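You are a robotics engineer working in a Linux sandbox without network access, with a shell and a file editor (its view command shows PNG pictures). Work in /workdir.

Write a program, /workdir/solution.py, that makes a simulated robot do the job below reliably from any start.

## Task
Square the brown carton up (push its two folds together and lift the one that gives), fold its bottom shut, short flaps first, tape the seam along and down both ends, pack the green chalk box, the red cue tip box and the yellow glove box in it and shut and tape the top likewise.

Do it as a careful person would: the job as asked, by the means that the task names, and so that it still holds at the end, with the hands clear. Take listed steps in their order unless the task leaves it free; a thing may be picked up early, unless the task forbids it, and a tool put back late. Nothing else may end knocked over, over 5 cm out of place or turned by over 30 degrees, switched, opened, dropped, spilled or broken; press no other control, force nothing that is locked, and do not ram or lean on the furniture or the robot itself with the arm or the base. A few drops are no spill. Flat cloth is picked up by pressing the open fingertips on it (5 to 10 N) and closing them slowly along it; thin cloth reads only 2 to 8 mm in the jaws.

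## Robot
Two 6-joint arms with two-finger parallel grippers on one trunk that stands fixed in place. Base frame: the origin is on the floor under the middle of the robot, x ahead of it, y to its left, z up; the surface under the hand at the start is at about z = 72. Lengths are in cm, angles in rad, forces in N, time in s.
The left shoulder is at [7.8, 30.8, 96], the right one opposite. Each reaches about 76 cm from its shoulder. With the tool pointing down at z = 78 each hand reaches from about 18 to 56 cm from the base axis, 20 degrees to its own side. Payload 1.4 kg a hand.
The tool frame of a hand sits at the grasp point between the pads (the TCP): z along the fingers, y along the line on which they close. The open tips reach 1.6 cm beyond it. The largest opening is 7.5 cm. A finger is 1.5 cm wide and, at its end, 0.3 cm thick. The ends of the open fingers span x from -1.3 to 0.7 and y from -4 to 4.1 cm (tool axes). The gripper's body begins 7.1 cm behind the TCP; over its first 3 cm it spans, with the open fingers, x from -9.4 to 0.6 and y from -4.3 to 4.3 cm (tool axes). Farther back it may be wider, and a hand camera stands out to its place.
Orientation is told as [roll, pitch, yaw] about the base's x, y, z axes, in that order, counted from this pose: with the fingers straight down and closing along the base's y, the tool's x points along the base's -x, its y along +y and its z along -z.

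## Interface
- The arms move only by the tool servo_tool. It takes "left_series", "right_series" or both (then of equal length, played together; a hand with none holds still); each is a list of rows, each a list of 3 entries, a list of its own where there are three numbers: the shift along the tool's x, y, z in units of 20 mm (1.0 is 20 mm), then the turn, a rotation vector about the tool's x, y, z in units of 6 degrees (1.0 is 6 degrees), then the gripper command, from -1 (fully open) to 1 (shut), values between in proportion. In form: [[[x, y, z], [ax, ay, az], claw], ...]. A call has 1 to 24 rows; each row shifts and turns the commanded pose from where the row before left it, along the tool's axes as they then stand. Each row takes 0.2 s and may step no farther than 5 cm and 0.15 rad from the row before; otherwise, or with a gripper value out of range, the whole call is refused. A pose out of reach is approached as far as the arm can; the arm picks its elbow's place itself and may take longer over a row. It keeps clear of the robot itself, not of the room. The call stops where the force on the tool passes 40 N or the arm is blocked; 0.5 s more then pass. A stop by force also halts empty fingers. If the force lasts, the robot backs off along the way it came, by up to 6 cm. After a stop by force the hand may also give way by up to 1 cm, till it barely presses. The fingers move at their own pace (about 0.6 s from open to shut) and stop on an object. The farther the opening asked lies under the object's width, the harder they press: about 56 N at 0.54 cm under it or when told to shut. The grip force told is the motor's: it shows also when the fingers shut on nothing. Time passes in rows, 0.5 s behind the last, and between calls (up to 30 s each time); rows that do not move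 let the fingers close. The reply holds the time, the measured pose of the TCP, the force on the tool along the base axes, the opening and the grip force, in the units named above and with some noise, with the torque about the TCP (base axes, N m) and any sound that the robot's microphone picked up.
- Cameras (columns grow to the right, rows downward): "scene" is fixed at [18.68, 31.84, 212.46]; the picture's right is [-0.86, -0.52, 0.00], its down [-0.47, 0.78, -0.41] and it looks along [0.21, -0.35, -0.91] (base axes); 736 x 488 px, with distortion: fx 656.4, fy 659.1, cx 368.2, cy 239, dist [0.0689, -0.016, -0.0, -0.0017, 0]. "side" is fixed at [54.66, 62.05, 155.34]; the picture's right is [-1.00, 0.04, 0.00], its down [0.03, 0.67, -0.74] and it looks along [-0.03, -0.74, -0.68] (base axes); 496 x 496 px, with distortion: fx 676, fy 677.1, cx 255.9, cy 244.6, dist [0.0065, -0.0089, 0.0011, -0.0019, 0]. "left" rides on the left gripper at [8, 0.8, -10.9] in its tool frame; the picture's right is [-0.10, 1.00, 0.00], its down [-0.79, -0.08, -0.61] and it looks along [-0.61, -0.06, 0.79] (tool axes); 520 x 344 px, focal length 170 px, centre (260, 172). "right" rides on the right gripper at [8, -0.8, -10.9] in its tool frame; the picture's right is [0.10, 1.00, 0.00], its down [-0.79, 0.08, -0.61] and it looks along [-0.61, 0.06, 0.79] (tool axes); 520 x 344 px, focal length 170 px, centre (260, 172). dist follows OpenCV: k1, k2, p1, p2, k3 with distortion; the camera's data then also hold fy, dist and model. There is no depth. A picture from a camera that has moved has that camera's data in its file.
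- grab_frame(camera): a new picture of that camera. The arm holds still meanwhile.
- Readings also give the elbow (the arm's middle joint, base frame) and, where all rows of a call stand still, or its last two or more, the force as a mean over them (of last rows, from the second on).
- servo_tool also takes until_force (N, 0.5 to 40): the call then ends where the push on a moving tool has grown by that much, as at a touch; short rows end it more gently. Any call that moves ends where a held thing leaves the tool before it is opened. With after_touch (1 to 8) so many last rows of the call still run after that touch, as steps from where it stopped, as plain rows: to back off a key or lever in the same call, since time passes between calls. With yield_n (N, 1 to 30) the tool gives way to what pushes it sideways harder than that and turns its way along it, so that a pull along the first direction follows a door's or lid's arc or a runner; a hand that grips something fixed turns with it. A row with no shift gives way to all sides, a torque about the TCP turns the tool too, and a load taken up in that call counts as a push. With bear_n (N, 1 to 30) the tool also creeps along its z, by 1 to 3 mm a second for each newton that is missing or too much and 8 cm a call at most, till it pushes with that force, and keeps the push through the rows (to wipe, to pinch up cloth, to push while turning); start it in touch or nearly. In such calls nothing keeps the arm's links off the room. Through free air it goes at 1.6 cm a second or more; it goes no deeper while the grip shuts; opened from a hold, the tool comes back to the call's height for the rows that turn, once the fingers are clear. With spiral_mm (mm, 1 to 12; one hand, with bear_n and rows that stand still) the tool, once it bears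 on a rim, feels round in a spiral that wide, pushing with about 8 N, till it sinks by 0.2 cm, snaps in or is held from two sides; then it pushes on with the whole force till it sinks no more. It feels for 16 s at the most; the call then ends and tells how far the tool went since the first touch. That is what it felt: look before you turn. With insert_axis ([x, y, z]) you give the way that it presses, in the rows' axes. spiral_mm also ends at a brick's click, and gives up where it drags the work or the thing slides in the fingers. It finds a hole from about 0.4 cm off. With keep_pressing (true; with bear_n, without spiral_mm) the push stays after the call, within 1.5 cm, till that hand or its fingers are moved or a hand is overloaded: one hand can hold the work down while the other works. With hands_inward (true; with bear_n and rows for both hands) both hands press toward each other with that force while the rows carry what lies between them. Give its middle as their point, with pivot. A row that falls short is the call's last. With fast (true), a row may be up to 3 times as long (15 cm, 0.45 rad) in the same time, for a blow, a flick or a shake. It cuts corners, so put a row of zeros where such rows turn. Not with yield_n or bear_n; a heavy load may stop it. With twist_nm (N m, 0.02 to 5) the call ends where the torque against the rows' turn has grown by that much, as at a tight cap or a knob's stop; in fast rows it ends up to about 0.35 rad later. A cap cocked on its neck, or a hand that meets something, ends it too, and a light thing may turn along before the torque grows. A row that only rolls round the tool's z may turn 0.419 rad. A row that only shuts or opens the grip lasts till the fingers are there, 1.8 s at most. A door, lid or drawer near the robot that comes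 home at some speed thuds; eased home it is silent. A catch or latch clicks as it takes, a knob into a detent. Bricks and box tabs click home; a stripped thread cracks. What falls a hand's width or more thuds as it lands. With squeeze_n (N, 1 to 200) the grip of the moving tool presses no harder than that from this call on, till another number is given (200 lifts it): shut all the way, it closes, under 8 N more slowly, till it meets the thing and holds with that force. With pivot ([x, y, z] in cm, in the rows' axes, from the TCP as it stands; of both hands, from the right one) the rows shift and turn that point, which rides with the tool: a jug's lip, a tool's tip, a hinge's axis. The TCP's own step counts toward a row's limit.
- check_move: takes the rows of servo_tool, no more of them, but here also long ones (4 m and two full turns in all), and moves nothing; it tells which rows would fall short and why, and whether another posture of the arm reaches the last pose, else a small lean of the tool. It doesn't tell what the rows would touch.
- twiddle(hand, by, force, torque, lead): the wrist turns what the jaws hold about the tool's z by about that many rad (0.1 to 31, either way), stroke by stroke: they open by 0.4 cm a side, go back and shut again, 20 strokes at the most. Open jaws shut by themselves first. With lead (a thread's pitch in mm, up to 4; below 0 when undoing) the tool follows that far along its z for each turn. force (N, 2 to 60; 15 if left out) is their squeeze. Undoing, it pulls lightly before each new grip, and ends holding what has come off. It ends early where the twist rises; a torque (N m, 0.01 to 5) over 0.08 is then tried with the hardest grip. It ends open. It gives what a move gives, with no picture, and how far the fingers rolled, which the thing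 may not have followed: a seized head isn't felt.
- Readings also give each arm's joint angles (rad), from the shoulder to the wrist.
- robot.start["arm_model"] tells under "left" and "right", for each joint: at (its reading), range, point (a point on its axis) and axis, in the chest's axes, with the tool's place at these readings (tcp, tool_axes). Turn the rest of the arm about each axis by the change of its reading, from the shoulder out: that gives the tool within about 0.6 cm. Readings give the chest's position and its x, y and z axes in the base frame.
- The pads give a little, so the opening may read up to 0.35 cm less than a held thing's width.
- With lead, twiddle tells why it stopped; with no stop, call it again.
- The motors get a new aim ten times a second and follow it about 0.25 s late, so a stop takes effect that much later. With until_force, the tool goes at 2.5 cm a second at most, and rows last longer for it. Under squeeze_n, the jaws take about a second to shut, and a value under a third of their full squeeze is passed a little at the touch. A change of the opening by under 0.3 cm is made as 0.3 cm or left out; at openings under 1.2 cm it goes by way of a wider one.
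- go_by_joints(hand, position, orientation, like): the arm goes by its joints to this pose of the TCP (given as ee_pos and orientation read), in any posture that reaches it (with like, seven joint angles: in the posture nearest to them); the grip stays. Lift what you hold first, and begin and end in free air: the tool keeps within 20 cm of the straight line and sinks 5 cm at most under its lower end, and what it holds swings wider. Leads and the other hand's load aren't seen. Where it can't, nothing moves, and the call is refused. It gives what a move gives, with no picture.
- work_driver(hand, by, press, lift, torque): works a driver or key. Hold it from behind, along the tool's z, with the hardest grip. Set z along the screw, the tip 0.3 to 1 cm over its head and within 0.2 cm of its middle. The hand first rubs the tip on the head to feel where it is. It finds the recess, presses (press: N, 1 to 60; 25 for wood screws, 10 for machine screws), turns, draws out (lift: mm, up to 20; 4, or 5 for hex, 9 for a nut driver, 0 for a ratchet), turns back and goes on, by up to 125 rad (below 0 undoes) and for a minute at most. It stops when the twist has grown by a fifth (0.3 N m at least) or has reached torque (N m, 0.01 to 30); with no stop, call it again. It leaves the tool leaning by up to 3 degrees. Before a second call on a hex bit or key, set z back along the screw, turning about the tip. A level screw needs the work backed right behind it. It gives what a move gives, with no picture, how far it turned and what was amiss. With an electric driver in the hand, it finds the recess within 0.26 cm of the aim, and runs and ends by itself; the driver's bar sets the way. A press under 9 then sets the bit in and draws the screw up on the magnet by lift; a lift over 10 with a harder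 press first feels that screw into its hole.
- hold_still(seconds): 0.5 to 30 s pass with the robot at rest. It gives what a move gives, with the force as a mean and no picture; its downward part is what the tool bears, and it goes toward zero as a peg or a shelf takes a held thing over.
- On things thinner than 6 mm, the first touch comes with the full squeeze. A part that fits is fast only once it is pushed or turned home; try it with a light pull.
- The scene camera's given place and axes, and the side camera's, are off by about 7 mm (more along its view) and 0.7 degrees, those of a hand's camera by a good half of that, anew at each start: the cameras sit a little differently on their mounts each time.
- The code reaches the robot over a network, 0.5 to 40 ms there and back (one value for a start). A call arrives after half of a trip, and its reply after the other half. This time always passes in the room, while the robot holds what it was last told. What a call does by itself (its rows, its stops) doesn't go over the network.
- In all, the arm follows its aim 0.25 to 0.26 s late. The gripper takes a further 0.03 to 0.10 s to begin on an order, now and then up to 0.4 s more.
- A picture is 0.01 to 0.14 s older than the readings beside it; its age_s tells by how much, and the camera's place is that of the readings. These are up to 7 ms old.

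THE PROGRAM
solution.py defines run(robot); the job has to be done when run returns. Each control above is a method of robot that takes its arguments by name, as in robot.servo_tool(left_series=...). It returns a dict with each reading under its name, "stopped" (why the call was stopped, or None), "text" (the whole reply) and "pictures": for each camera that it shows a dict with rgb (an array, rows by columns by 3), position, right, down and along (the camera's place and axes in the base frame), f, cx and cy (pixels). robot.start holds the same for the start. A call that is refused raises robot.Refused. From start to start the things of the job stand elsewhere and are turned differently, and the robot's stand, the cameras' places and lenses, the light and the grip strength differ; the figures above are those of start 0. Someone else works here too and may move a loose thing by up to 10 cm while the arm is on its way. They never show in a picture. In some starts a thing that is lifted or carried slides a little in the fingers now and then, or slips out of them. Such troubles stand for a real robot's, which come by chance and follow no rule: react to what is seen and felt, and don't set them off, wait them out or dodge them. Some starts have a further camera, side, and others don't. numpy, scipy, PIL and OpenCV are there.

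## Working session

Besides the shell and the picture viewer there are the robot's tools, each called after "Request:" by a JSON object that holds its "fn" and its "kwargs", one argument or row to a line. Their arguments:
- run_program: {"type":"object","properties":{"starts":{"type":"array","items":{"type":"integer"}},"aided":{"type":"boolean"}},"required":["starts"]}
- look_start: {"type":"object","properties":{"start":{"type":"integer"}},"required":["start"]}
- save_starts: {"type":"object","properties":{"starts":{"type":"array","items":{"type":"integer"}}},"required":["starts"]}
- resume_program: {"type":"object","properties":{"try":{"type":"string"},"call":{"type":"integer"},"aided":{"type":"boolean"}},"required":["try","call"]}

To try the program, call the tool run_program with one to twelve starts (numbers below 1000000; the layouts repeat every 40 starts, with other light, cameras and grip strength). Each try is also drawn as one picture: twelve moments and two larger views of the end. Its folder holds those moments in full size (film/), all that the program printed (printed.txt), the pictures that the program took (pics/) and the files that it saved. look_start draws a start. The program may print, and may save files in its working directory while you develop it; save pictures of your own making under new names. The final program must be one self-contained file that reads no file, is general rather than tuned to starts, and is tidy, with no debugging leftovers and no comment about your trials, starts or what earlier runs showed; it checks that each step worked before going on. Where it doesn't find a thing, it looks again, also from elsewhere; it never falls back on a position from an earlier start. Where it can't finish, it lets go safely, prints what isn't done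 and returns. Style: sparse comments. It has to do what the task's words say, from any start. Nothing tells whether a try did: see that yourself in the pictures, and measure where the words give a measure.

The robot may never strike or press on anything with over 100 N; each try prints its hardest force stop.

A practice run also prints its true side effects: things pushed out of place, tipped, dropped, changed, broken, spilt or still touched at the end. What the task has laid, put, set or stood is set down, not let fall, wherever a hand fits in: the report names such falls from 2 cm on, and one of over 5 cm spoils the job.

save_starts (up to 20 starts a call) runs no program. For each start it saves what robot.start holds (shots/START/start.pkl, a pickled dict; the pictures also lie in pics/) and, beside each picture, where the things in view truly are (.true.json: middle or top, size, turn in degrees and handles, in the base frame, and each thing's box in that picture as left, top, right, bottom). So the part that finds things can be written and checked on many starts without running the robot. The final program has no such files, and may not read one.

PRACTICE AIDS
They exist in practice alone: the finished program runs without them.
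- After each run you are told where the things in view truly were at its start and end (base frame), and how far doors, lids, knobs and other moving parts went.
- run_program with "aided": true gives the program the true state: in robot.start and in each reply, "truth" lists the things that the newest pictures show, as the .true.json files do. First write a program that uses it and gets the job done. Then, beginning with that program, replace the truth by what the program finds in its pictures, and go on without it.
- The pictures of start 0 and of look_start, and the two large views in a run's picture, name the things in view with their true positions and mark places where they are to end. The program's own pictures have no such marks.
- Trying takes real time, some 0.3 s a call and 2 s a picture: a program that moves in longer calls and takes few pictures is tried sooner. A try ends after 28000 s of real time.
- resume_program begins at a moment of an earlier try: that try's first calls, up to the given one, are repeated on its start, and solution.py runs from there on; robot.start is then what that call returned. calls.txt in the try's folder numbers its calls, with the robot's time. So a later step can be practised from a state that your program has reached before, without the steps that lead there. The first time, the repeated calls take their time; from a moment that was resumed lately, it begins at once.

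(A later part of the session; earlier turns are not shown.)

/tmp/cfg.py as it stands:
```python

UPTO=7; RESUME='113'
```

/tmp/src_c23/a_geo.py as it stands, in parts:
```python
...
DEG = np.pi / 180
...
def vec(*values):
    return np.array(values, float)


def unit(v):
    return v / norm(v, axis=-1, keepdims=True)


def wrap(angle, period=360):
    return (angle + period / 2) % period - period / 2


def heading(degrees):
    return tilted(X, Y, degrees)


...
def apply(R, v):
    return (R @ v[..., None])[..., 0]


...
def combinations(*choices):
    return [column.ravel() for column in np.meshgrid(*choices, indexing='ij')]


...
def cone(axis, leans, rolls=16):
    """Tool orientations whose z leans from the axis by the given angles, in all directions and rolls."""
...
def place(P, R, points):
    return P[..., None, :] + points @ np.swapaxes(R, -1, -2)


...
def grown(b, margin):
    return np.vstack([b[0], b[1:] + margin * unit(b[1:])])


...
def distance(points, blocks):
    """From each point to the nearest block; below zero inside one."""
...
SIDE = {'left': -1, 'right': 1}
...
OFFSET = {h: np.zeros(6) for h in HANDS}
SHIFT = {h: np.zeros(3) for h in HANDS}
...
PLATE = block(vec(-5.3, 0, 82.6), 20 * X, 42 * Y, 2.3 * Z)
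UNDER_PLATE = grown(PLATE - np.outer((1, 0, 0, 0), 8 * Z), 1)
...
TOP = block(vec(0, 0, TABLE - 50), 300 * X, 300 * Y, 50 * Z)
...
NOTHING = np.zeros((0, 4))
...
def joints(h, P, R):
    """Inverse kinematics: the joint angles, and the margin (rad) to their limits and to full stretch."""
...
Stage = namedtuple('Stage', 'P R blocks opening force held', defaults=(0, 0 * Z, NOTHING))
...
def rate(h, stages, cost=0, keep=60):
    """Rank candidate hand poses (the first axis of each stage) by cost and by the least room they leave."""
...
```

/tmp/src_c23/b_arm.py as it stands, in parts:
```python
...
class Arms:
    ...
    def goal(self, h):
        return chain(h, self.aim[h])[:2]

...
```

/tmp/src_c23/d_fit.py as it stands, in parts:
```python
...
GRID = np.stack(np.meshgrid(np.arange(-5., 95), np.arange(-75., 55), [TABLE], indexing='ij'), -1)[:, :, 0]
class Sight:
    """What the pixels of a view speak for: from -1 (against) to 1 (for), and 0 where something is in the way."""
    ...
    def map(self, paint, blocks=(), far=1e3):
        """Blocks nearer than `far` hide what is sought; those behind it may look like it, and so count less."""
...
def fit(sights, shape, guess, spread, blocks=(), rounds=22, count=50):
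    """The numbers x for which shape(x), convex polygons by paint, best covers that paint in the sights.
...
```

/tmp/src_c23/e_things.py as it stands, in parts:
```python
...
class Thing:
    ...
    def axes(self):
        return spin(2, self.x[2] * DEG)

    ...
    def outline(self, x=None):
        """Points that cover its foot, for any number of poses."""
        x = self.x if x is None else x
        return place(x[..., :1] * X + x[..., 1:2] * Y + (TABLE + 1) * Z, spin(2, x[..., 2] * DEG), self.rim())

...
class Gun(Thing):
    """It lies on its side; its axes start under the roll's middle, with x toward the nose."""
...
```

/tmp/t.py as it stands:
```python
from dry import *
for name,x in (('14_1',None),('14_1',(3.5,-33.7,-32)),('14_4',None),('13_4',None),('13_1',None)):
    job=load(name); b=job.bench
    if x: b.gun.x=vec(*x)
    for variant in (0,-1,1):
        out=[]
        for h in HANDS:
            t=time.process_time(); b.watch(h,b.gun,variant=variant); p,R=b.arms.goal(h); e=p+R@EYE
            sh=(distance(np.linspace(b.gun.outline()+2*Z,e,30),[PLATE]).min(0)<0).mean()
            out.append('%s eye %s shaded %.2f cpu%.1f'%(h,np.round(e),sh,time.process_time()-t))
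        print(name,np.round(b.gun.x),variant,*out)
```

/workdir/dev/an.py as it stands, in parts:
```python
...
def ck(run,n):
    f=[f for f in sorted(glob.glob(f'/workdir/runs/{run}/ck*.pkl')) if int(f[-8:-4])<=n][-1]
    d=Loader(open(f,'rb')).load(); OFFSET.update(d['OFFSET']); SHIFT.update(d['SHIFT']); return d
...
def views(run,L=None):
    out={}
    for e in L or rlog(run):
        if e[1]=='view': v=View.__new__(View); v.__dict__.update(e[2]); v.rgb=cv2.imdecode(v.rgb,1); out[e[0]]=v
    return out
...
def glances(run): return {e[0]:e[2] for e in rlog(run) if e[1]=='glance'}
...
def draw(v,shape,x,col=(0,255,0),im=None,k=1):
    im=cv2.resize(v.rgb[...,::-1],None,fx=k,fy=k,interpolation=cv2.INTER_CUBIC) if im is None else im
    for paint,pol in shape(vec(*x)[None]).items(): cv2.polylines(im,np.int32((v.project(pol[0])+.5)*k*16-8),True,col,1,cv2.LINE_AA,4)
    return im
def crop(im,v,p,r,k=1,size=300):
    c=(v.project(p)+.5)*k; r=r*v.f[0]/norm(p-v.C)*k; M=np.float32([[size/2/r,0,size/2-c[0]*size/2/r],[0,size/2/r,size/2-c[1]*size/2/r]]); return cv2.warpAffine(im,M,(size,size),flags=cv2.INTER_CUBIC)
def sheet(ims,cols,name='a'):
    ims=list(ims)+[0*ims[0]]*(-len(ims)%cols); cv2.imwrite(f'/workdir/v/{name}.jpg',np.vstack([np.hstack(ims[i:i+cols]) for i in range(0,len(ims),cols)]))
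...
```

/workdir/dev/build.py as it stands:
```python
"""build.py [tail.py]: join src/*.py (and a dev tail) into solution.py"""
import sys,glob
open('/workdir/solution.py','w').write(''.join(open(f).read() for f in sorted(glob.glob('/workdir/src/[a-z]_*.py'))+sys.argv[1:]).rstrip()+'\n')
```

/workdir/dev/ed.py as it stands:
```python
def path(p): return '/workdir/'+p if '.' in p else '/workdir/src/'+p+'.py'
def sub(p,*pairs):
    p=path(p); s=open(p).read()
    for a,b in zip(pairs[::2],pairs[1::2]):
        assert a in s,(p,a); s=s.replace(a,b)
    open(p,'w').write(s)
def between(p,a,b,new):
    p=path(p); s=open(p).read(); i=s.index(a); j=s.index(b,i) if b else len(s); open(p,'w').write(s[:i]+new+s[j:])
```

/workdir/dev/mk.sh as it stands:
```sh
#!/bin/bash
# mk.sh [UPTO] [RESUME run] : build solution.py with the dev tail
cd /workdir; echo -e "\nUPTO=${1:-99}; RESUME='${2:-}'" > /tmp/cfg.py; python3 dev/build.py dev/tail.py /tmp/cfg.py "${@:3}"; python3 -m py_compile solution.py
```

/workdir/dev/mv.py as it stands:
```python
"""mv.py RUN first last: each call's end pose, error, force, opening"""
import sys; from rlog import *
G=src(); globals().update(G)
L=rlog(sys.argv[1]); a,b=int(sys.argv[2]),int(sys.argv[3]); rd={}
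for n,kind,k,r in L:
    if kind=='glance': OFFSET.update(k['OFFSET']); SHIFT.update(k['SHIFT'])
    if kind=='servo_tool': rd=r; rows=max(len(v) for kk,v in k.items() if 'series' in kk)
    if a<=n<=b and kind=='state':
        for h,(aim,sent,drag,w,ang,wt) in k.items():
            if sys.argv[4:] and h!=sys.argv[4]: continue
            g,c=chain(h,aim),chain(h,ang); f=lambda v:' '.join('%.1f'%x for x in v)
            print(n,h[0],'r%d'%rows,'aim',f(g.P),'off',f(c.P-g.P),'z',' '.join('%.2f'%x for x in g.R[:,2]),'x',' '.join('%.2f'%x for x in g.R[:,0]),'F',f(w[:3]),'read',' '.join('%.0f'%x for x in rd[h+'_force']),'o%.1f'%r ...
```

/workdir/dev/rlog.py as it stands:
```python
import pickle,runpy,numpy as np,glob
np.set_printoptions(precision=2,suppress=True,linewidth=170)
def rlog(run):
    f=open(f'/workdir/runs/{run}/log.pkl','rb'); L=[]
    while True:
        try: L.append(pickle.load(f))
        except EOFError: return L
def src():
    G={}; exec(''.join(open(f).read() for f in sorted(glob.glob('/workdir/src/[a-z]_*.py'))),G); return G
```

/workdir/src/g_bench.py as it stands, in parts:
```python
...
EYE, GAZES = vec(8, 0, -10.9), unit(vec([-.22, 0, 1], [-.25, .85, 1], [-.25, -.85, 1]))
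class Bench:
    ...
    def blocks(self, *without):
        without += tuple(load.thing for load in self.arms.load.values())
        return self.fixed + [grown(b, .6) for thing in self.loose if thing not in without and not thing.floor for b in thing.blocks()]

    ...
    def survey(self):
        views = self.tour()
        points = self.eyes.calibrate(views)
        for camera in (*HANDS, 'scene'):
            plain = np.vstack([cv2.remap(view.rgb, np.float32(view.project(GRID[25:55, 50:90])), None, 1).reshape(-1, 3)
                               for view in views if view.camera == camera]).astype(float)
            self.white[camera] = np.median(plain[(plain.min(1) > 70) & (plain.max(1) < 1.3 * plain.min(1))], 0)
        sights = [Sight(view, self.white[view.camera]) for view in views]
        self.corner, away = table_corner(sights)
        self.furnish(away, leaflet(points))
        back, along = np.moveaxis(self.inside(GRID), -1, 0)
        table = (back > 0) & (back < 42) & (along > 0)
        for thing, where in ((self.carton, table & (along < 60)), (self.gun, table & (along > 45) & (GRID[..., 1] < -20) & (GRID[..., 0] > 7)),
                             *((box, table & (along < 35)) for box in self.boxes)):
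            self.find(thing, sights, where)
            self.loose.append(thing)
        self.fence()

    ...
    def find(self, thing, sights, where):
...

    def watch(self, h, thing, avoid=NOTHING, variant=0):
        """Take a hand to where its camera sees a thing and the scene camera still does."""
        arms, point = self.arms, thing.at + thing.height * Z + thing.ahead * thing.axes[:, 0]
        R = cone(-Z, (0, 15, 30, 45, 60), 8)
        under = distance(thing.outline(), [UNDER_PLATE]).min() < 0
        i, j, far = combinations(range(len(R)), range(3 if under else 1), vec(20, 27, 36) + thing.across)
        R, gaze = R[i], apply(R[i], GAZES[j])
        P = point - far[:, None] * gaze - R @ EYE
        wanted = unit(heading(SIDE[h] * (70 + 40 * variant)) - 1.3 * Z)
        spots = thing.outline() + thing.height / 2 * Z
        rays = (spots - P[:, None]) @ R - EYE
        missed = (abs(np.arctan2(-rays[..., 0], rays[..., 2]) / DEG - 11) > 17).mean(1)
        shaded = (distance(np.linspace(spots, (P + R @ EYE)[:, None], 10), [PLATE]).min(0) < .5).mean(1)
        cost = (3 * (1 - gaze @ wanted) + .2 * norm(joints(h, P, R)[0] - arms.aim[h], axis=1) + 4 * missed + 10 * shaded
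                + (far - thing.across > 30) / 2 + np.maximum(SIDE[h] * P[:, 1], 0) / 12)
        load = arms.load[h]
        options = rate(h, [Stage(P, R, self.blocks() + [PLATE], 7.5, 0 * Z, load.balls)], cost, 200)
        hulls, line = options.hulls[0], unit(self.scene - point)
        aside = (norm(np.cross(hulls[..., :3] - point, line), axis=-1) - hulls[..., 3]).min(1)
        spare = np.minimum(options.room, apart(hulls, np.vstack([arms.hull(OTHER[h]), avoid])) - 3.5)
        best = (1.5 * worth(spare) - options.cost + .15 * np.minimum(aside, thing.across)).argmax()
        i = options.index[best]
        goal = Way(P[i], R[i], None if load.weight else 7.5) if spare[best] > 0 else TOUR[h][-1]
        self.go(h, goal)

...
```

```bash
cd /workdir; cat > /tmp/e.py <<'EOF'
from ed import *
between('g_bench','    def watch(self','        hulls, line =','''    def watch(self, h, thing, avoid=NOTHING, variant=0):
        """Take a hand to where its camera sees a thing and the scene camera still does; it peers under the plate sideways."""
        arms, point = self.arms, thing.at + thing.height * Z + thing.ahead * thing.axes[:, 0]
        R, spots, now = cone(-Z, (0, 15, 30, 45, 60), 8), thing.outline() + thing.height / 2 * Z, place(*arms.goal(h), EYE[None])
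        i, j, far = combinations(range(len(R)), range(3 if distance(spots, [UNDER_PLATE]).min() < 0 else 1), vec(20, 27, 36))
        R, gaze = R[i], apply(R[i], GAZES[j])
        eye = point - (far + thing.across)[:, None] * gaze
        P, rays = eye - R @ EYE, (spots - eye[:, None]) @ R
        missed = (abs(np.arctan2(-rays[..., 0], rays[..., 2]) / DEG - 11) > 17).mean(1)
        shaded = (distance(np.linspace(spots, eye[:, None], 10), [PLATE]).min(0) < .5).mean(1)
        cost = (3 * (1 - gaze @ unit(heading(SIDE[h] * (70 + 40 * variant)) - 1.3 * Z)) + 4 * missed + 8 * shaded
                + .2 * norm(joints(h, P, R)[0] - arms.aim[h], axis=1) + (far > 30) / 2 + np.maximum(SIDE[h] * P[:, 1], 0) / 12
                + abs(variant) * np.maximum(3 - norm(eye - now, axis=1) / 4, 0))
        load = arms.load[h]
        options = rate(h, [Stage(P, R, self.blocks() + [PLATE, grown(TOP, 7)], 7.5, 0 * Z, load.balls)], cost, 200)
''')
sub('g_bench','''        for thing, where in ((self.carton, table & (along < 60)), (self.gun, table & (along > 45) & (GRID[..., 1] < -20) & (GRID[..., 0] > 7)),
                             *((box, table & (along < 35)) for box in self.boxes)):
''','''        for thing, where in ((self.carton, along < 60), *((box, along < 35) for box in self.boxes),
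                             (self.gun, (along > 45) & (GRID[..., 1] < -20) & (GRID[..., 0] > 7))):
''','self.find(thing, sights, where)','self.find(thing, sights, table & where)')
EOF
dev/py /tmp/e.py; python3 dev/build.py; dev/py /tmp/t.py; cat > /tmp/t2.py <<'EOF'
from dry import *
o=[]
for n in range(40):
    g=load('%d_1'%n).bench.gun; o.append((min(14.7-g.x[0],g.x[1]+42),n,np.round(g.x)))
for a in sorted(o,key=lambda a:-a[0])[:12]: print('%.1f'%a[0],a[1],a[2])
EOF
dev/py /tmp/t2.py
```

```text
14_1 [  8. -39. -60.] 0 left eye [41. -7. 82.] shaded 0.00 cpu0.1 right eye [  8. -61.  96.] shaded 0.29 cpu0.2
14_1 [  8. -39. -60.] -1 left eye [ 35. -18.  89.] shaded 0.17 cpu0.1 right eye [  2. -69.  97.] shaded 0.12 cpu0.1
14_1 [  8. -39. -60.] 1 left eye [41. -7. 82.] shaded 0.00 cpu0.1 right eye [ 22. -63.  88.] shaded 0.08 cpu0.1
14_1 [  4. -34. -32.] 0 left eye [36. -2. 82.] shaded 0.00 cpu0.1 right eye [  8. -64.  97.] shaded 0.54 cpu0.2
14_1 [  4. -34. -32.] -1 left eye [36. -2. 82.] shaded 0.00 cpu0.1 right eye [ 21. -63.  91.] shaded 0.33 cpu0.1
14_1 [  4. -34. -32.] 1 left eye [36. -2. 82.] shaded 0.00 cpu0.1 right eye [  8. -64.  97.] shaded 0.54 cpu0.1
14_4 [  8. -39. -60.] 0 left eye [23.  2. 91.] shaded 0.71 cpu0.2 right eye [  8. -61.  96.] shaded 0.29 cpu0.3
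14_4 [  8. -39. -60.] -1 left eye [ 35. -18.  89.] shaded 0.17 cpu0.2 right eye [  2. -69.  97.] shaded 0.12 cpu0.1
14_4 [  8. -39. -60.] 1 left eye [ 32. -13.  87.] shaded 0.12 cpu0.1 right eye [ 22. -63.  88.] shaded 0.08 cpu0.1
13_4 [ 15. -33. -23.] 0 left eye [25.  9. 93.] shaded 0.29 cpu0.1 right eye [ 34. -44.  96.] shaded 0.17 cpu0.1
13_4 [ 15. -33. -23.] -1 left eye [ 37.  -1. 101.] shaded 0.21 cpu0.1 right eye [ 20. -50. 108.] shaded 0.42 cpu0.1
13_4 [ 15. -33. -23.] 1 left eye [ 34. -12.  85.] shaded 0.00 cpu0.1 right eye [ 32. -48.  95.] shaded 0.17 cpu0.2
13_1 [ 15. -33. -23.] 0 left eye [32. -2. 88.] shaded 0.08 cpu0.1 right eye [ 34. -44.  96.] shaded 0.17 cpu0.1
13_1 [ 15. -33. -23.] -1 left eye [25.  9. 93.] shaded 0.29 cpu0.1 right eye [ 20. -50. 108.] shaded 0.42 cpu0.1
13_1 [ 15. -33. -23.] 1 left eye [39. -7. 87.] shaded 0.00 cpu0.1 right eye [ 38. -46. 101.] shaded 0.21 cpu0.1
2.7 14 [  8. -39. -60.]
2.3 35 [ 12. -37. -45.]
2.1 30 [ 12. -40. -43.]
0.0 13 [ 15. -33. -23.]
-0.2 20 [ 15. -36. -51.]
-1.2 11 [ 16. -41. -45.]
-1.3 31 [ 16. -41. -60.]
-1.9 19 [ 17. -43. -53.]
-2.9 28 [ 18. -45. -22.]
-3.8 8 [ 19. -39. -53.]
-3.9 27 [ 19. -37. -41.]
-4.0 16 [ 18. -46. -40.]
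```

```bash
cd /workdir; cat > /tmp/x.py <<'EOF'
_run=run
def run(robot):
    _run(robot)
    raise RuntimeError('partial test build: survey only')
EOF
dev/mk.sh 1 '' /tmp/x.py
```

```text
(no output)
```

Request:
{"fn": "run_program", "kwargs": {
  "starts": [134,174],
  "aided": true
}}

```text
start 134: the program crashed; ended at 127 s after 64 calls; force stops 0; side effects: parcel leaflet is still touched; picture: runs/115_start134/film.png
truly, at the start (base frame, cm): brown carton middle [37.5, -13.4, 72.2], turned -143.0 degrees; green chalk box middle [41.9, 12.6, 73.4], turned 80.0 degrees; brown carton inside top [34.8, -9.8, 79.8], turned -143.0 degrees; red cue tip box middle [59.5, -14.0, 73.5], turned -167.0 degrees; yellow glove box middle [53.7, 6.5, 73.7], turned 69.0 degrees; brown carton left bottom flap middle [35.2, -4.5, 72.8], turned to 0.0 degrees (shut 90.0, open 0.0); brown carton front bottom flap middle [32.2, -6.3, 72.2], turned to 0.0 degrees (shut 90.0, open 0.0); brown carton back wall middle [25.6, -22.4, 73.1], turned to 178.0 degrees (shut 90.0, open 0.0); brown carton back top flap middle [31.0, -29.5, 73.1], turned to 0.0 degrees (shut 90.0, open 0.0); brown carton front top flap middle [42.9, -20.4, 72.2], turned to 0.0 degrees (shut 90.0, open 0.0); brown carton left wall middle [40.3, -11.2, 72.8], turned to 2.0 degrees (shut 90.0, open 0.0); brown carton left top flap middle [45.5, -18.0, 72.8], turned to 0.0 degrees (shut 90.0, open 0.0); brown carton back bottom flap middle [20.2, -15.4, 73.1], turned to 0.0 degrees (shut 90.0, open 0.0); carton leaflet middle [43.7, -42.6, 85.3], turned -143.0 degrees; brown carton right bottom flap middle [17.7, -17.8, 72.4], turned to -0.0 degrees (shut 90.0, open 0.0);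 red tape gun middle [5.7, -36.5, 74.9], turned -60.0 degrees
truly, at the end (base frame, cm): brown carton middle [37.5, -13.4, 72.2], turned -143.0 degrees; green chalk box middle [41.9, 12.6, 73.4], turned 80.0 degrees; brown carton inside top [34.8, -9.8, 79.8], turned -143.0 degrees; red cue tip box middle [59.5, -14.0, 73.5], turned -167.0 degrees; yellow glove box middle [53.7, 6.5, 73.7], turned 69.0 degrees; brown carton left wall middle [40.3, -11.2, 72.8], turned to 2.0 degrees (shut 90.0, open 0.0); brown carton front bottom flap middle [32.2, -6.3, 72.2], turned to 0.0 degrees (shut 90.0, open 0.0); brown carton front top flap middle [42.9, -20.4, 72.2], turned to 0.0 degrees (shut 90.0, open 0.0); brown carton left bottom flap middle [35.2, -4.5, 72.8], turned to 0.0 degrees (shut 90.0, open 0.0); brown carton left top flap middle [45.5, -18.0, 72.8], turned to 0.0 degrees (shut 90.0, open 0.0); brown carton back wall middle [25.6, -22.4, 73.1], turned to 178.0 degrees (shut 90.0, open 0.0); brown carton back bottom flap middle [20.2, -15.4, 73.1], turned to 0.0 degrees (shut 90.0, open 0.0); brown carton back top flap middle [31.0, -29.5, 73.1], turned to 0.0 degrees (shut 90.0, open 0.0); brown carton right wall middle [22.8, -24.6, 72.4], turned to 2.0 degrees (shut 90.0, open 0.0); brown carton right bottom flap middle [17.7, -17.8, 72.4], turned to -0.0 degrees (shut 90.0, open 0.0); brown carton right top flap middle [28.0, -31.3, 72.4], turned to -0.0 degrees (shut 90.0, open 0.0)
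truly, parts that move: brown carton left bottom flap turns from 90 (shut) to 0 (open) degrees: 0 at the start, 0 to 0 on the way, 0 at the end; brown carton front bottom flap turns from 90 (shut) to 0 (open) degrees: 0 at the start, 0 to 0 on the way, 0 at the end; brown carton back wall turns from 90 (shut) to 0 (open) degrees: 178 at the start, 178 to 178 on the way, 178 at the end; brown carton back top flap turns from 90 (shut) to 0 (open) degrees: 0 at the start, 0 to 0 on the way, 0 at the end; brown carton front top flap turns from 90 (shut) to 0 (open) degrees: 0 at the start, 0 to 0 on the way, 0 at the end; brown carton left wall turns from 90 (shut) to 0 (open) degrees: 2 at the start, 2 to 2 on the way, 2 at the end; brown carton left top flap turns from 90 (shut) to 0 (open) degrees: 0 at the start, 0 to 0 on the way, 0 at the end; brown carton back bottom flap turns from 90 (shut) to 0 (open) degrees: 0 at the start, 0 to 0 on the way, 0 at the end
END t126
Traceback (most recent call last):
  File "solution.py", line 2770, in run
    raise RuntimeError('partial test build: survey only')
RuntimeError: partial test build: survey only

start 174: the program crashed; ended at 132 s after 65 calls; force stops 0; side effects: none; picture: runs/115_start174/film.png
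truly, at the start (base frame, cm): brown carton middle [37.5, -13.4, 72.2], turned -143.0 degrees; green chalk box middle [41.9, 12.6, 73.4], turned 80.0 degrees; brown carton inside top [34.8, -9.8, 79.8], turned -143.0 degrees; red cue tip box middle [59.5, -14.0, 73.5], turned -167.0 degrees; yellow glove box middle [53.7, 6.5, 73.7], turned 69.0 degrees; brown carton left bottom flap middle [35.2, -4.5, 72.8], turned to 0.0 degrees (shut 90.0, open 0.0); brown carton front bottom flap middle [32.2, -6.3, 72.2], turned to 0.0 degrees (shut 90.0, open 0.0); brown carton back top flap middle [31.0, -29.5, 73.1], turned to 0.0 degrees (shut 90.0, open 0.0); brown carton front top flap middle [42.9, -20.4, 72.2], turned to 0.0 degrees (shut 90.0, open 0.0); brown carton left top flap middle [45.5, -18.0, 72.8], turned to 0.0 degrees (shut 90.0, open 0.0); brown carton back wall middle [25.6, -22.4, 73.1], turned to 178.0 degrees (shut 90.0, open 0.0); carton leaflet middle [43.7, -42.6, 85.3], turned -143.0 degrees; brown carton left wall middle [40.3, -11.2, 72.8], turned to 2.0 degrees (shut 90.0, open 0.0); brown carton back bottom flap middle [20.2, -15.4, 73.1], turned to 0.0 degrees (shut 90.0, open 0.0)
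truly, at the end (base frame, cm): brown carton middle [37.5, -13.4, 72.2], turned -143.0 degrees; green chalk box middle [41.9, 12.6, 73.4], turned 80.0 degrees; brown carton inside top [34.8, -9.8, 79.8], turned -143.0 degrees; red cue tip box middle [59.5, -14.0, 73.5], turned -167.0 degrees; yellow glove box middle [53.7, 6.5, 73.7], turned 69.0 degrees; brown carton left wall middle [40.3, -11.2, 72.8], turned to 2.0 degrees (shut 90.0, open 0.0); brown carton front bottom flap middle [32.2, -6.3, 72.2], turned to 0.0 degrees (shut 90.0, open 0.0); brown carton left bottom flap middle [35.2, -4.5, 72.8], turned to 0.0 degrees (shut 90.0, open 0.0); brown carton front top flap middle [42.9, -20.4, 72.2], turned to 0.0 degrees (shut 90.0, open 0.0); brown carton left top flap middle [45.5, -18.0, 72.8], turned to 0.0 degrees (shut 90.0, open 0.0); brown carton back wall middle [25.6, -22.4, 73.1], turned to 178.0 degrees (shut 90.0, open 0.0); cracked collar middle [-3.2, -61.9, 72.9], turned -135.0 degrees; brown carton back bottom flap middle [20.2, -15.4, 73.1], turned to 0.0 degrees (shut 90.0, open 0.0); brown carton back top flap middle [31.0, -29.5, 73.1], turned to 0.0 degrees (shut 90.0, open 0.0); white collar middle [-10.3, -54.8, 72.9], turned -135.0 degrees; red tape gun middle [5.7, -36.5, 74.9], turned -60.0 degrees
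truly, parts that move: brown carton left bottom flap turns from 90 (shut) to 0 (open) degrees: 0 at the start, 0 to 0 on the way, 0 at the end; brown carton front bottom flap turns from 90 (shut) to 0 (open) degrees: 0 at the start, 0 to 0 on the way, 0 at the end; brown carton back top flap turns from 90 (shut) to 0 (open) degrees: 0 at the start, 0 to 0 on the way, 0 at the end; brown carton front top flap turns from 90 (shut) to 0 (open) degrees: 0 at the start, 0 to 0 on the way, 0 at the end; brown carton left top flap turns from 90 (shut) to 0 (open) degrees: 0 at the start, 0 to 0 on the way, 0 at the end; brown carton back wall turns from 90 (shut) to 0 (open) degrees: 178 at the start, 178 to 178 on the way, 178 at the end; brown carton left wall turns from 90 (shut) to 0 (open) degrees: 2 at the start, 2 to 2 on the way, 2 at the end; brown carton back bottom flap turns from 90 (shut) to 0 (open) degrees: 0 at the start, 0 to 0 on the way, 0 at the end
END t132
Traceback (most recent call last):
  File "solution.py", line 2770, in run
    raise RuntimeError('partial test build: survey only')
RuntimeError: partial test build: survey only
```

```bash
cd /workdir; grep -h "gun\|!" runs/115_start1*/trace.txt | cut -c1-170; dev/py dev/mv.py 115_start134 53 64 right; cat > /tmp/t.py <<'EOF'
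from an import *
ims=[]
for run in '115_start134','115_start174':
    V=views(run)
    for n in sorted(V)[-6:]:
        v=V[n]
        if v.camera!='scene' or n==max(V): im=cv2.resize(v.rgb[...,::-1],(520,344)); cv2.putText(im,'%d %s'%(n,np.round(v.C)),(5,20),0,.7,(255,255,255),2); ims.append(im)
    ims+= [0*ims[0]]*(-len(ims)%3)
sheet(ims,3)
EOF
dev/py /tmp/t.py
```

```text
  59   118   see tape gun off11.6 [2.8 -34.4 -5.1] err [-5.5 5.0 54.9] z2.9 tilt0 f0.62/1.2 f0.61/1.2 cpu3.2
  64   126   see tape gun off17.0 [7.2 -37.9 -59.1] err [-1.1 1.4 0.9] z2.9 tilt0 f0.53/1.3 f0.54/1.5 cpu3.1
  64   126   find tape gun [7.2 -37.9 -59.1] err [-1.1 1.4 0.9] z2.9 tilt0 f0.54/1.5
  59   119   see tape gun off10.1 [2.9 -33.0 -14.6] err [-5.4 6.3 45.4] z2.9 tilt0 f0.67/1.1 f0.67/1.1 cpu3.6
  65   132   see tape gun off12.0 [6.5 -38.5 -56.3] err [-1.8 0.9 3.7] z2.9 tilt0 f0.60/1.7 f0.60/1.7 cpu3.6
  65   132   find tape gun [6.5 -38.5 -56.3] err [-1.8 0.9 3.7] z2.9 tilt0 f0.60/1.7
56 r r15 aim 11.7 -59.4 84.0 off 0.2 0.2 -0.2 z -0.23 0.13 -0.97 x -0.97 -0.02 0.22 F 0.0 0.0 0.0 read -1 -1 1 o7.5
61 r r11 aim 20.4 -56.3 82.6 off -0.2 -0.1 -0.1 z -0.00 0.50 -0.87 x -0.70 -0.62 -0.35 F 0.0 0.0 0.0 read -5 6 -1 o7.5
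```

View /workdir/v/a.jpg

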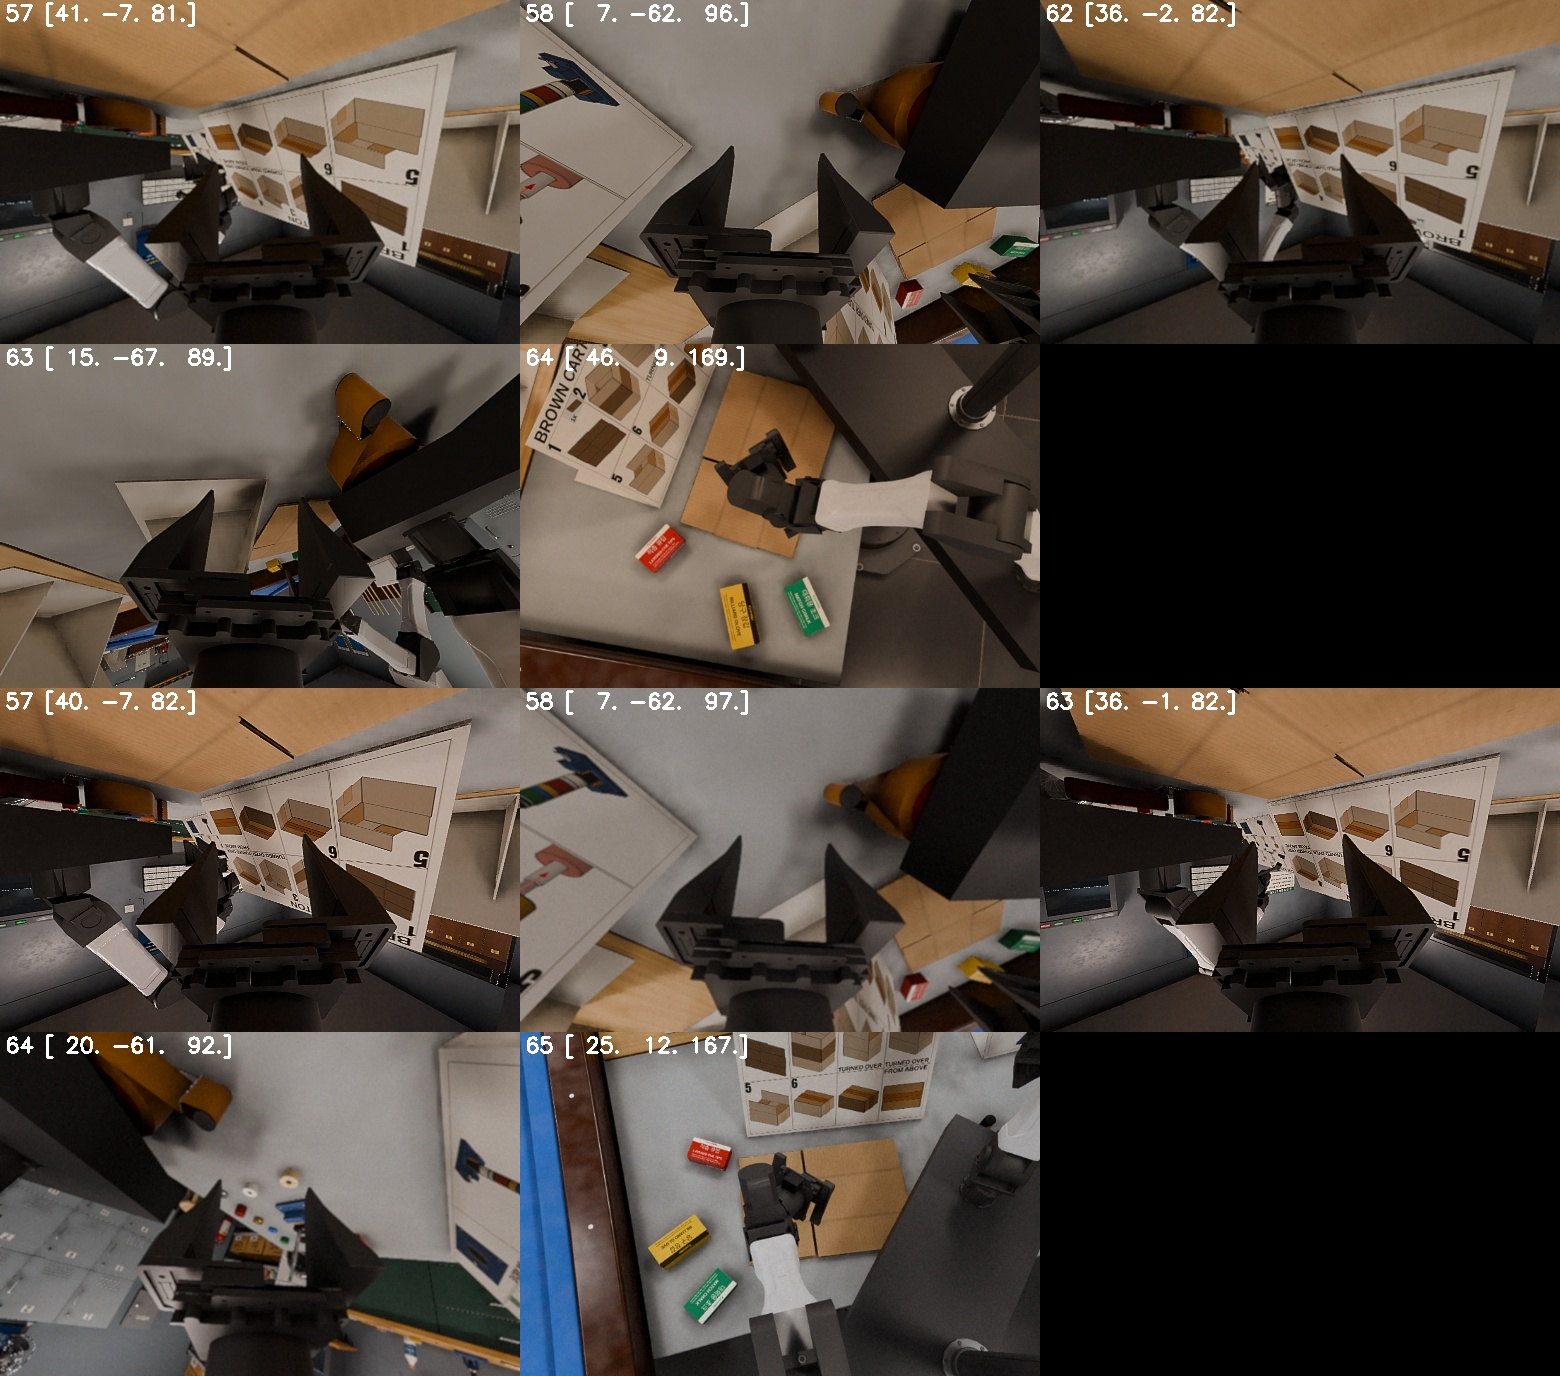

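```bash
cd /workdir; sed -n 140,181p src/d_fit.py; cat > /tmp/t.py <<'EOF'
from an import *
import json
names={}
for f in glob.glob('/workdir/runs/1[01]*_start*/log.pkl'):
    run=f.split('/')[-2]
    try: g=list(glances(run).values())[-1]
    except Exception: continue
    T=g['T']
    if 'carton leaflet' not in T: continue
    c=T['carton leaflet']; w=heading(c['yaw']+90); al=np.cross(w,Z)
    for k,o in T.items():
        if not k.startswith(('brown carton','green chalk','red cue','yellow glove','red tape','carton leaflet')):
            d=vec(*o['centre'])-c['centre']; names.setdefault(k,{})[int(run.split('start')[1])%40]=(round(d@w),round(d@al),round(o['centre'][2]-72),round(wrap(o['yaw']-c['yaw'])),o.get('size'))
for k,v in names.items(): print(k,len(v),list(v.items())[:(12 if 'leaflet' in k else 1)])
EOF
dev/py /tmp/t.py 2>&1 | cut -c1-700 | head -30
```

```text
def disc(middle, radius):
    """A level disc as four-cornered pieces."""
    rim = middle + radius * heading(np.arange(18) * 20)
    return rim[[[i, i + 1, 16 - i, 17 - i] for i in range(8)]]


BOXES = {'green': vec(10.5, 5.4, 2.8), 'red': vec(9, 5, 3), 'yellow': vec(12, 5.6, 3.4)}


def table_corner(sights):
    """The table's near left corner, and the direction that leads away from its front edge."""
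    votes = np.max([heat(sights, paint, 0) for paint in ('table', 'brown', 'green', 'yellow')], 0)
    near = (norm(GRID[..., :2] - [42, 8], axis=-1) < 36) & (GRID[..., 0] > 16)
    cells, votes = GRID[near], votes[near]

    def loss(x):
        inside = (cells - [x[0], x[1], TABLE]) @ np.array([heading(x[2]), heading(x[2] - 90)]).T
        return -votes @ (1 + np.tanh(inside)).prod(1)

    x = min((minimize(loss, [45, y, -45], method='Powell') for y in (10, 25)), key=lambda found: found.fun).x
    return vec(x[0], x[1], TABLE), heading(x[2])


def leaflet(points):
    """The blocks of the tent-shaped leaflet, from the spots on its face."""
    points = points[(points[:, 2] > TABLE + 5) & (points[:, 2] < TABLE + 27) & (norm(points[:, :2], axis=1) < 110)]
    best = 0, None, None
    for angle in np.arange(-90, 0, .5):
        foot = points @ heading(angle) - .364 * (points[:, 2] - TABLE)
        counts, edges = np.histogram(foot, 400, (0, 100))
        counts = np.convolve(counts, np.ones(5), 'same')
        best = max(best, (counts.max(), angle, abs(foot - edges[counts.argmax()]) < .9), key=lambda b: b[0])
    if best[0] < 100:
        return []
    away, along, face = heading(best[1]), heading(best[1] + 90), points[best[2]]
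    middle = (np.median(face @ away - .364 * (face[:, 2] - TABLE)) * away + TABLE * Z
              + np.percentile(face @ along, [1.5, 98.5]).mean() * along)
    slope = 13.25 * Z + 4.82 * away
    back = 4 * unit(np.cross(slope, along)) * np.sign(np.cross(slope, along) @ away)
    return [block(middle + slope + back, 22 * along, slope, back), block(middle + 15 * away + 13.25 * Z, 22 * along, 5 * away, 13.25 * Z)]

cracked collar 22 [(19, (-30, 58, 1, -6, [3.2, 3.0, 1.8]))]
white collar 20 [(1, (-23, 53, 1, 14, [3.2, 3.0, 1.8]))]
silver trim ring 9 [(1, (-33, 55, 0, 14, [3.2, 3.0, 1.0]))]
cue extension leaflet 4 [(7, (-1, 80, 13, 0, [42.0, 19.3, 26.5])), (2, (0, 71, 13, 0, [42.0, 19.3, 26.5])), (14, (17, 58, 13, 8, [42.0, 19.3, 26.5])), (6, (-6, 72, 13, -5, [42.0, 19.3, 26.5]))]
red wooden sleeve 2 [(7, (-49, 73, 1, 0, [3.2, 3.0, 2.8]))]
trophy leaflet 2 [(15, (27, -6, 13, -180, [42.0, 19.3, 26.5])), (11, (19, -6, 13, -180, [42.0, 19.3, 26.5]))]
```

```bash
cd /workdir; cat > /tmp/t.py <<'EOF'
from an import *
ims=[]
for run,n in ('115_start134',59),('115_start134',64),('115_start174',59),('115_start174',65):
    ck(run,n); L=rlog(run); V=views(run,L); g=[e[2] for e in L if e[1]=='glance' and e[0]==n][-1]; OFFSET.update(g['OFFSET']); SHIFT.update(g['SHIFT']); th=Gun(g['d']['x']); tx=vec(8.31,-39.32,-60)
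    S=[Sight(V[k],g['white'][V[k].camera]) for k in (n-2,n-1,n)]
    for x in th.x,tx: print(run,n,np.round(x),[tuple(np.round(fit([s],th.shape,x,(.01,.01,.01),g['blocks'][1:],2)[1:],2)) for s in S[:2]], fit(S,th.shape,x,th.spread,g['blocks'][1:]))
    p=vec(11,-43,75); v=V[n-1]; s=S[1]
    ims.append(crop(draw(v,th.shape,tx,k=2),v,p,14,2,300))
    for paint in 'roll','dark','red': ims.append(crop(cv2.cvtColor(np.uint8(127+127*s.map(paint,g['blocks'][1:],norm(p-v.C))),cv2.COLOR_GRAY2BGR),v,p,14,1,300))
    v=V[n-2]; ims.append(crop(cv2.cvtColor(np.uint8(127+127*S[0].map('roll',g['blocks'][1:],norm(p-v.C))),cv2.COLOR_GRAY2BGR),v,p,20,1,300))
sheet(ims,5)
EOF
dev/py /tmp/t.py | cut -c1-250
```

```text
115_start134 59 [  3. -34.  -5.] [(np.float64(0.66), np.float64(0.78), np.float64(168.65)), (np.float64(0.45), np.float64(0.4), np.float64(44.98))] Fit(x=array([  2.83, -34.35,  -5.09]), fill=np.float64(0.6077806672926543), seen=np.float64(1.18259381
115_start134 59 [  8. -39. -60.] [(np.float64(0.43), np.float64(0.72), np.float64(80.88)), (np.float64(0.58), np.float64(0.54), np.float64(97.88))] Fit(x=array([  8.  , -39.11, -58.98]), fill=np.float64(0.5169640544653675), seen=np.float64(1.24136801
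115_start134 64 [  7. -38. -59.] [(np.float64(0.24), np.float64(0.8), np.float64(44.13)), (np.float64(0.78), np.float64(0.69), np.float64(170.42))] Fit(x=array([  7.23, -37.88, -59.15]), fill=np.float64(0.5386140689515342), seen=np.float64(1.49823515
115_start134 64 [  8. -39. -60.] [(np.float64(0.23), np.float64(0.81), np.float64(41.76)), (np.float64(0.55), np.float64(0.74), np.float64(130.15))] Fit(x=array([  7.28, -37.83, -59.3 ]), fill=np.float64(0.533722908817105), seen=np.float64(1.49604932
115_start174 59 [  3. -33. -15.] [(np.float64(0.69), np.float64(0.72), np.float64(181.05)), (np.float64(0.58), np.float64(0.39), np.float64(47.83))] Fit(x=array([  2.87, -32.98, -14.54]), fill=np.float64(0.6655850597836437), seen=np.float64(1.1024383
115_start174 59 [  8. -39. -60.] [(np.float64(0.48), np.float64(0.74), np.float64(96.22)), (np.float64(0.5), np.float64(0.55), np.float64(89.12))] Fit(x=array([  7.61, -38.42, -56.47]), fill=np.float64(0.5549802941138147), seen=np.float64(1.471479210
115_start174 65 [  6. -38. -56.] [(np.float64(0.43), np.float64(0.87), np.float64(83.72)), (np.float64(0.7), np.float64(0.61), np.float64(195.29))] Fit(x=array([  6.44, -38.5 , -56.16]), fill=np.float64(0.5848549605275228), seen=np.float64(1.73492541
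115_start174 65 [  8. -39. -60.] [(np.float64(0.39), np.float64(0.88), np.float64(72.29)), (np.float64(0.4), np.float64(0.63), np.float64(129.23))] Fit(x=array([  6.4 , -38.46, -55.73]), fill=np.float64(0.5860198008745845), seen=np.float64(1.72235493
```

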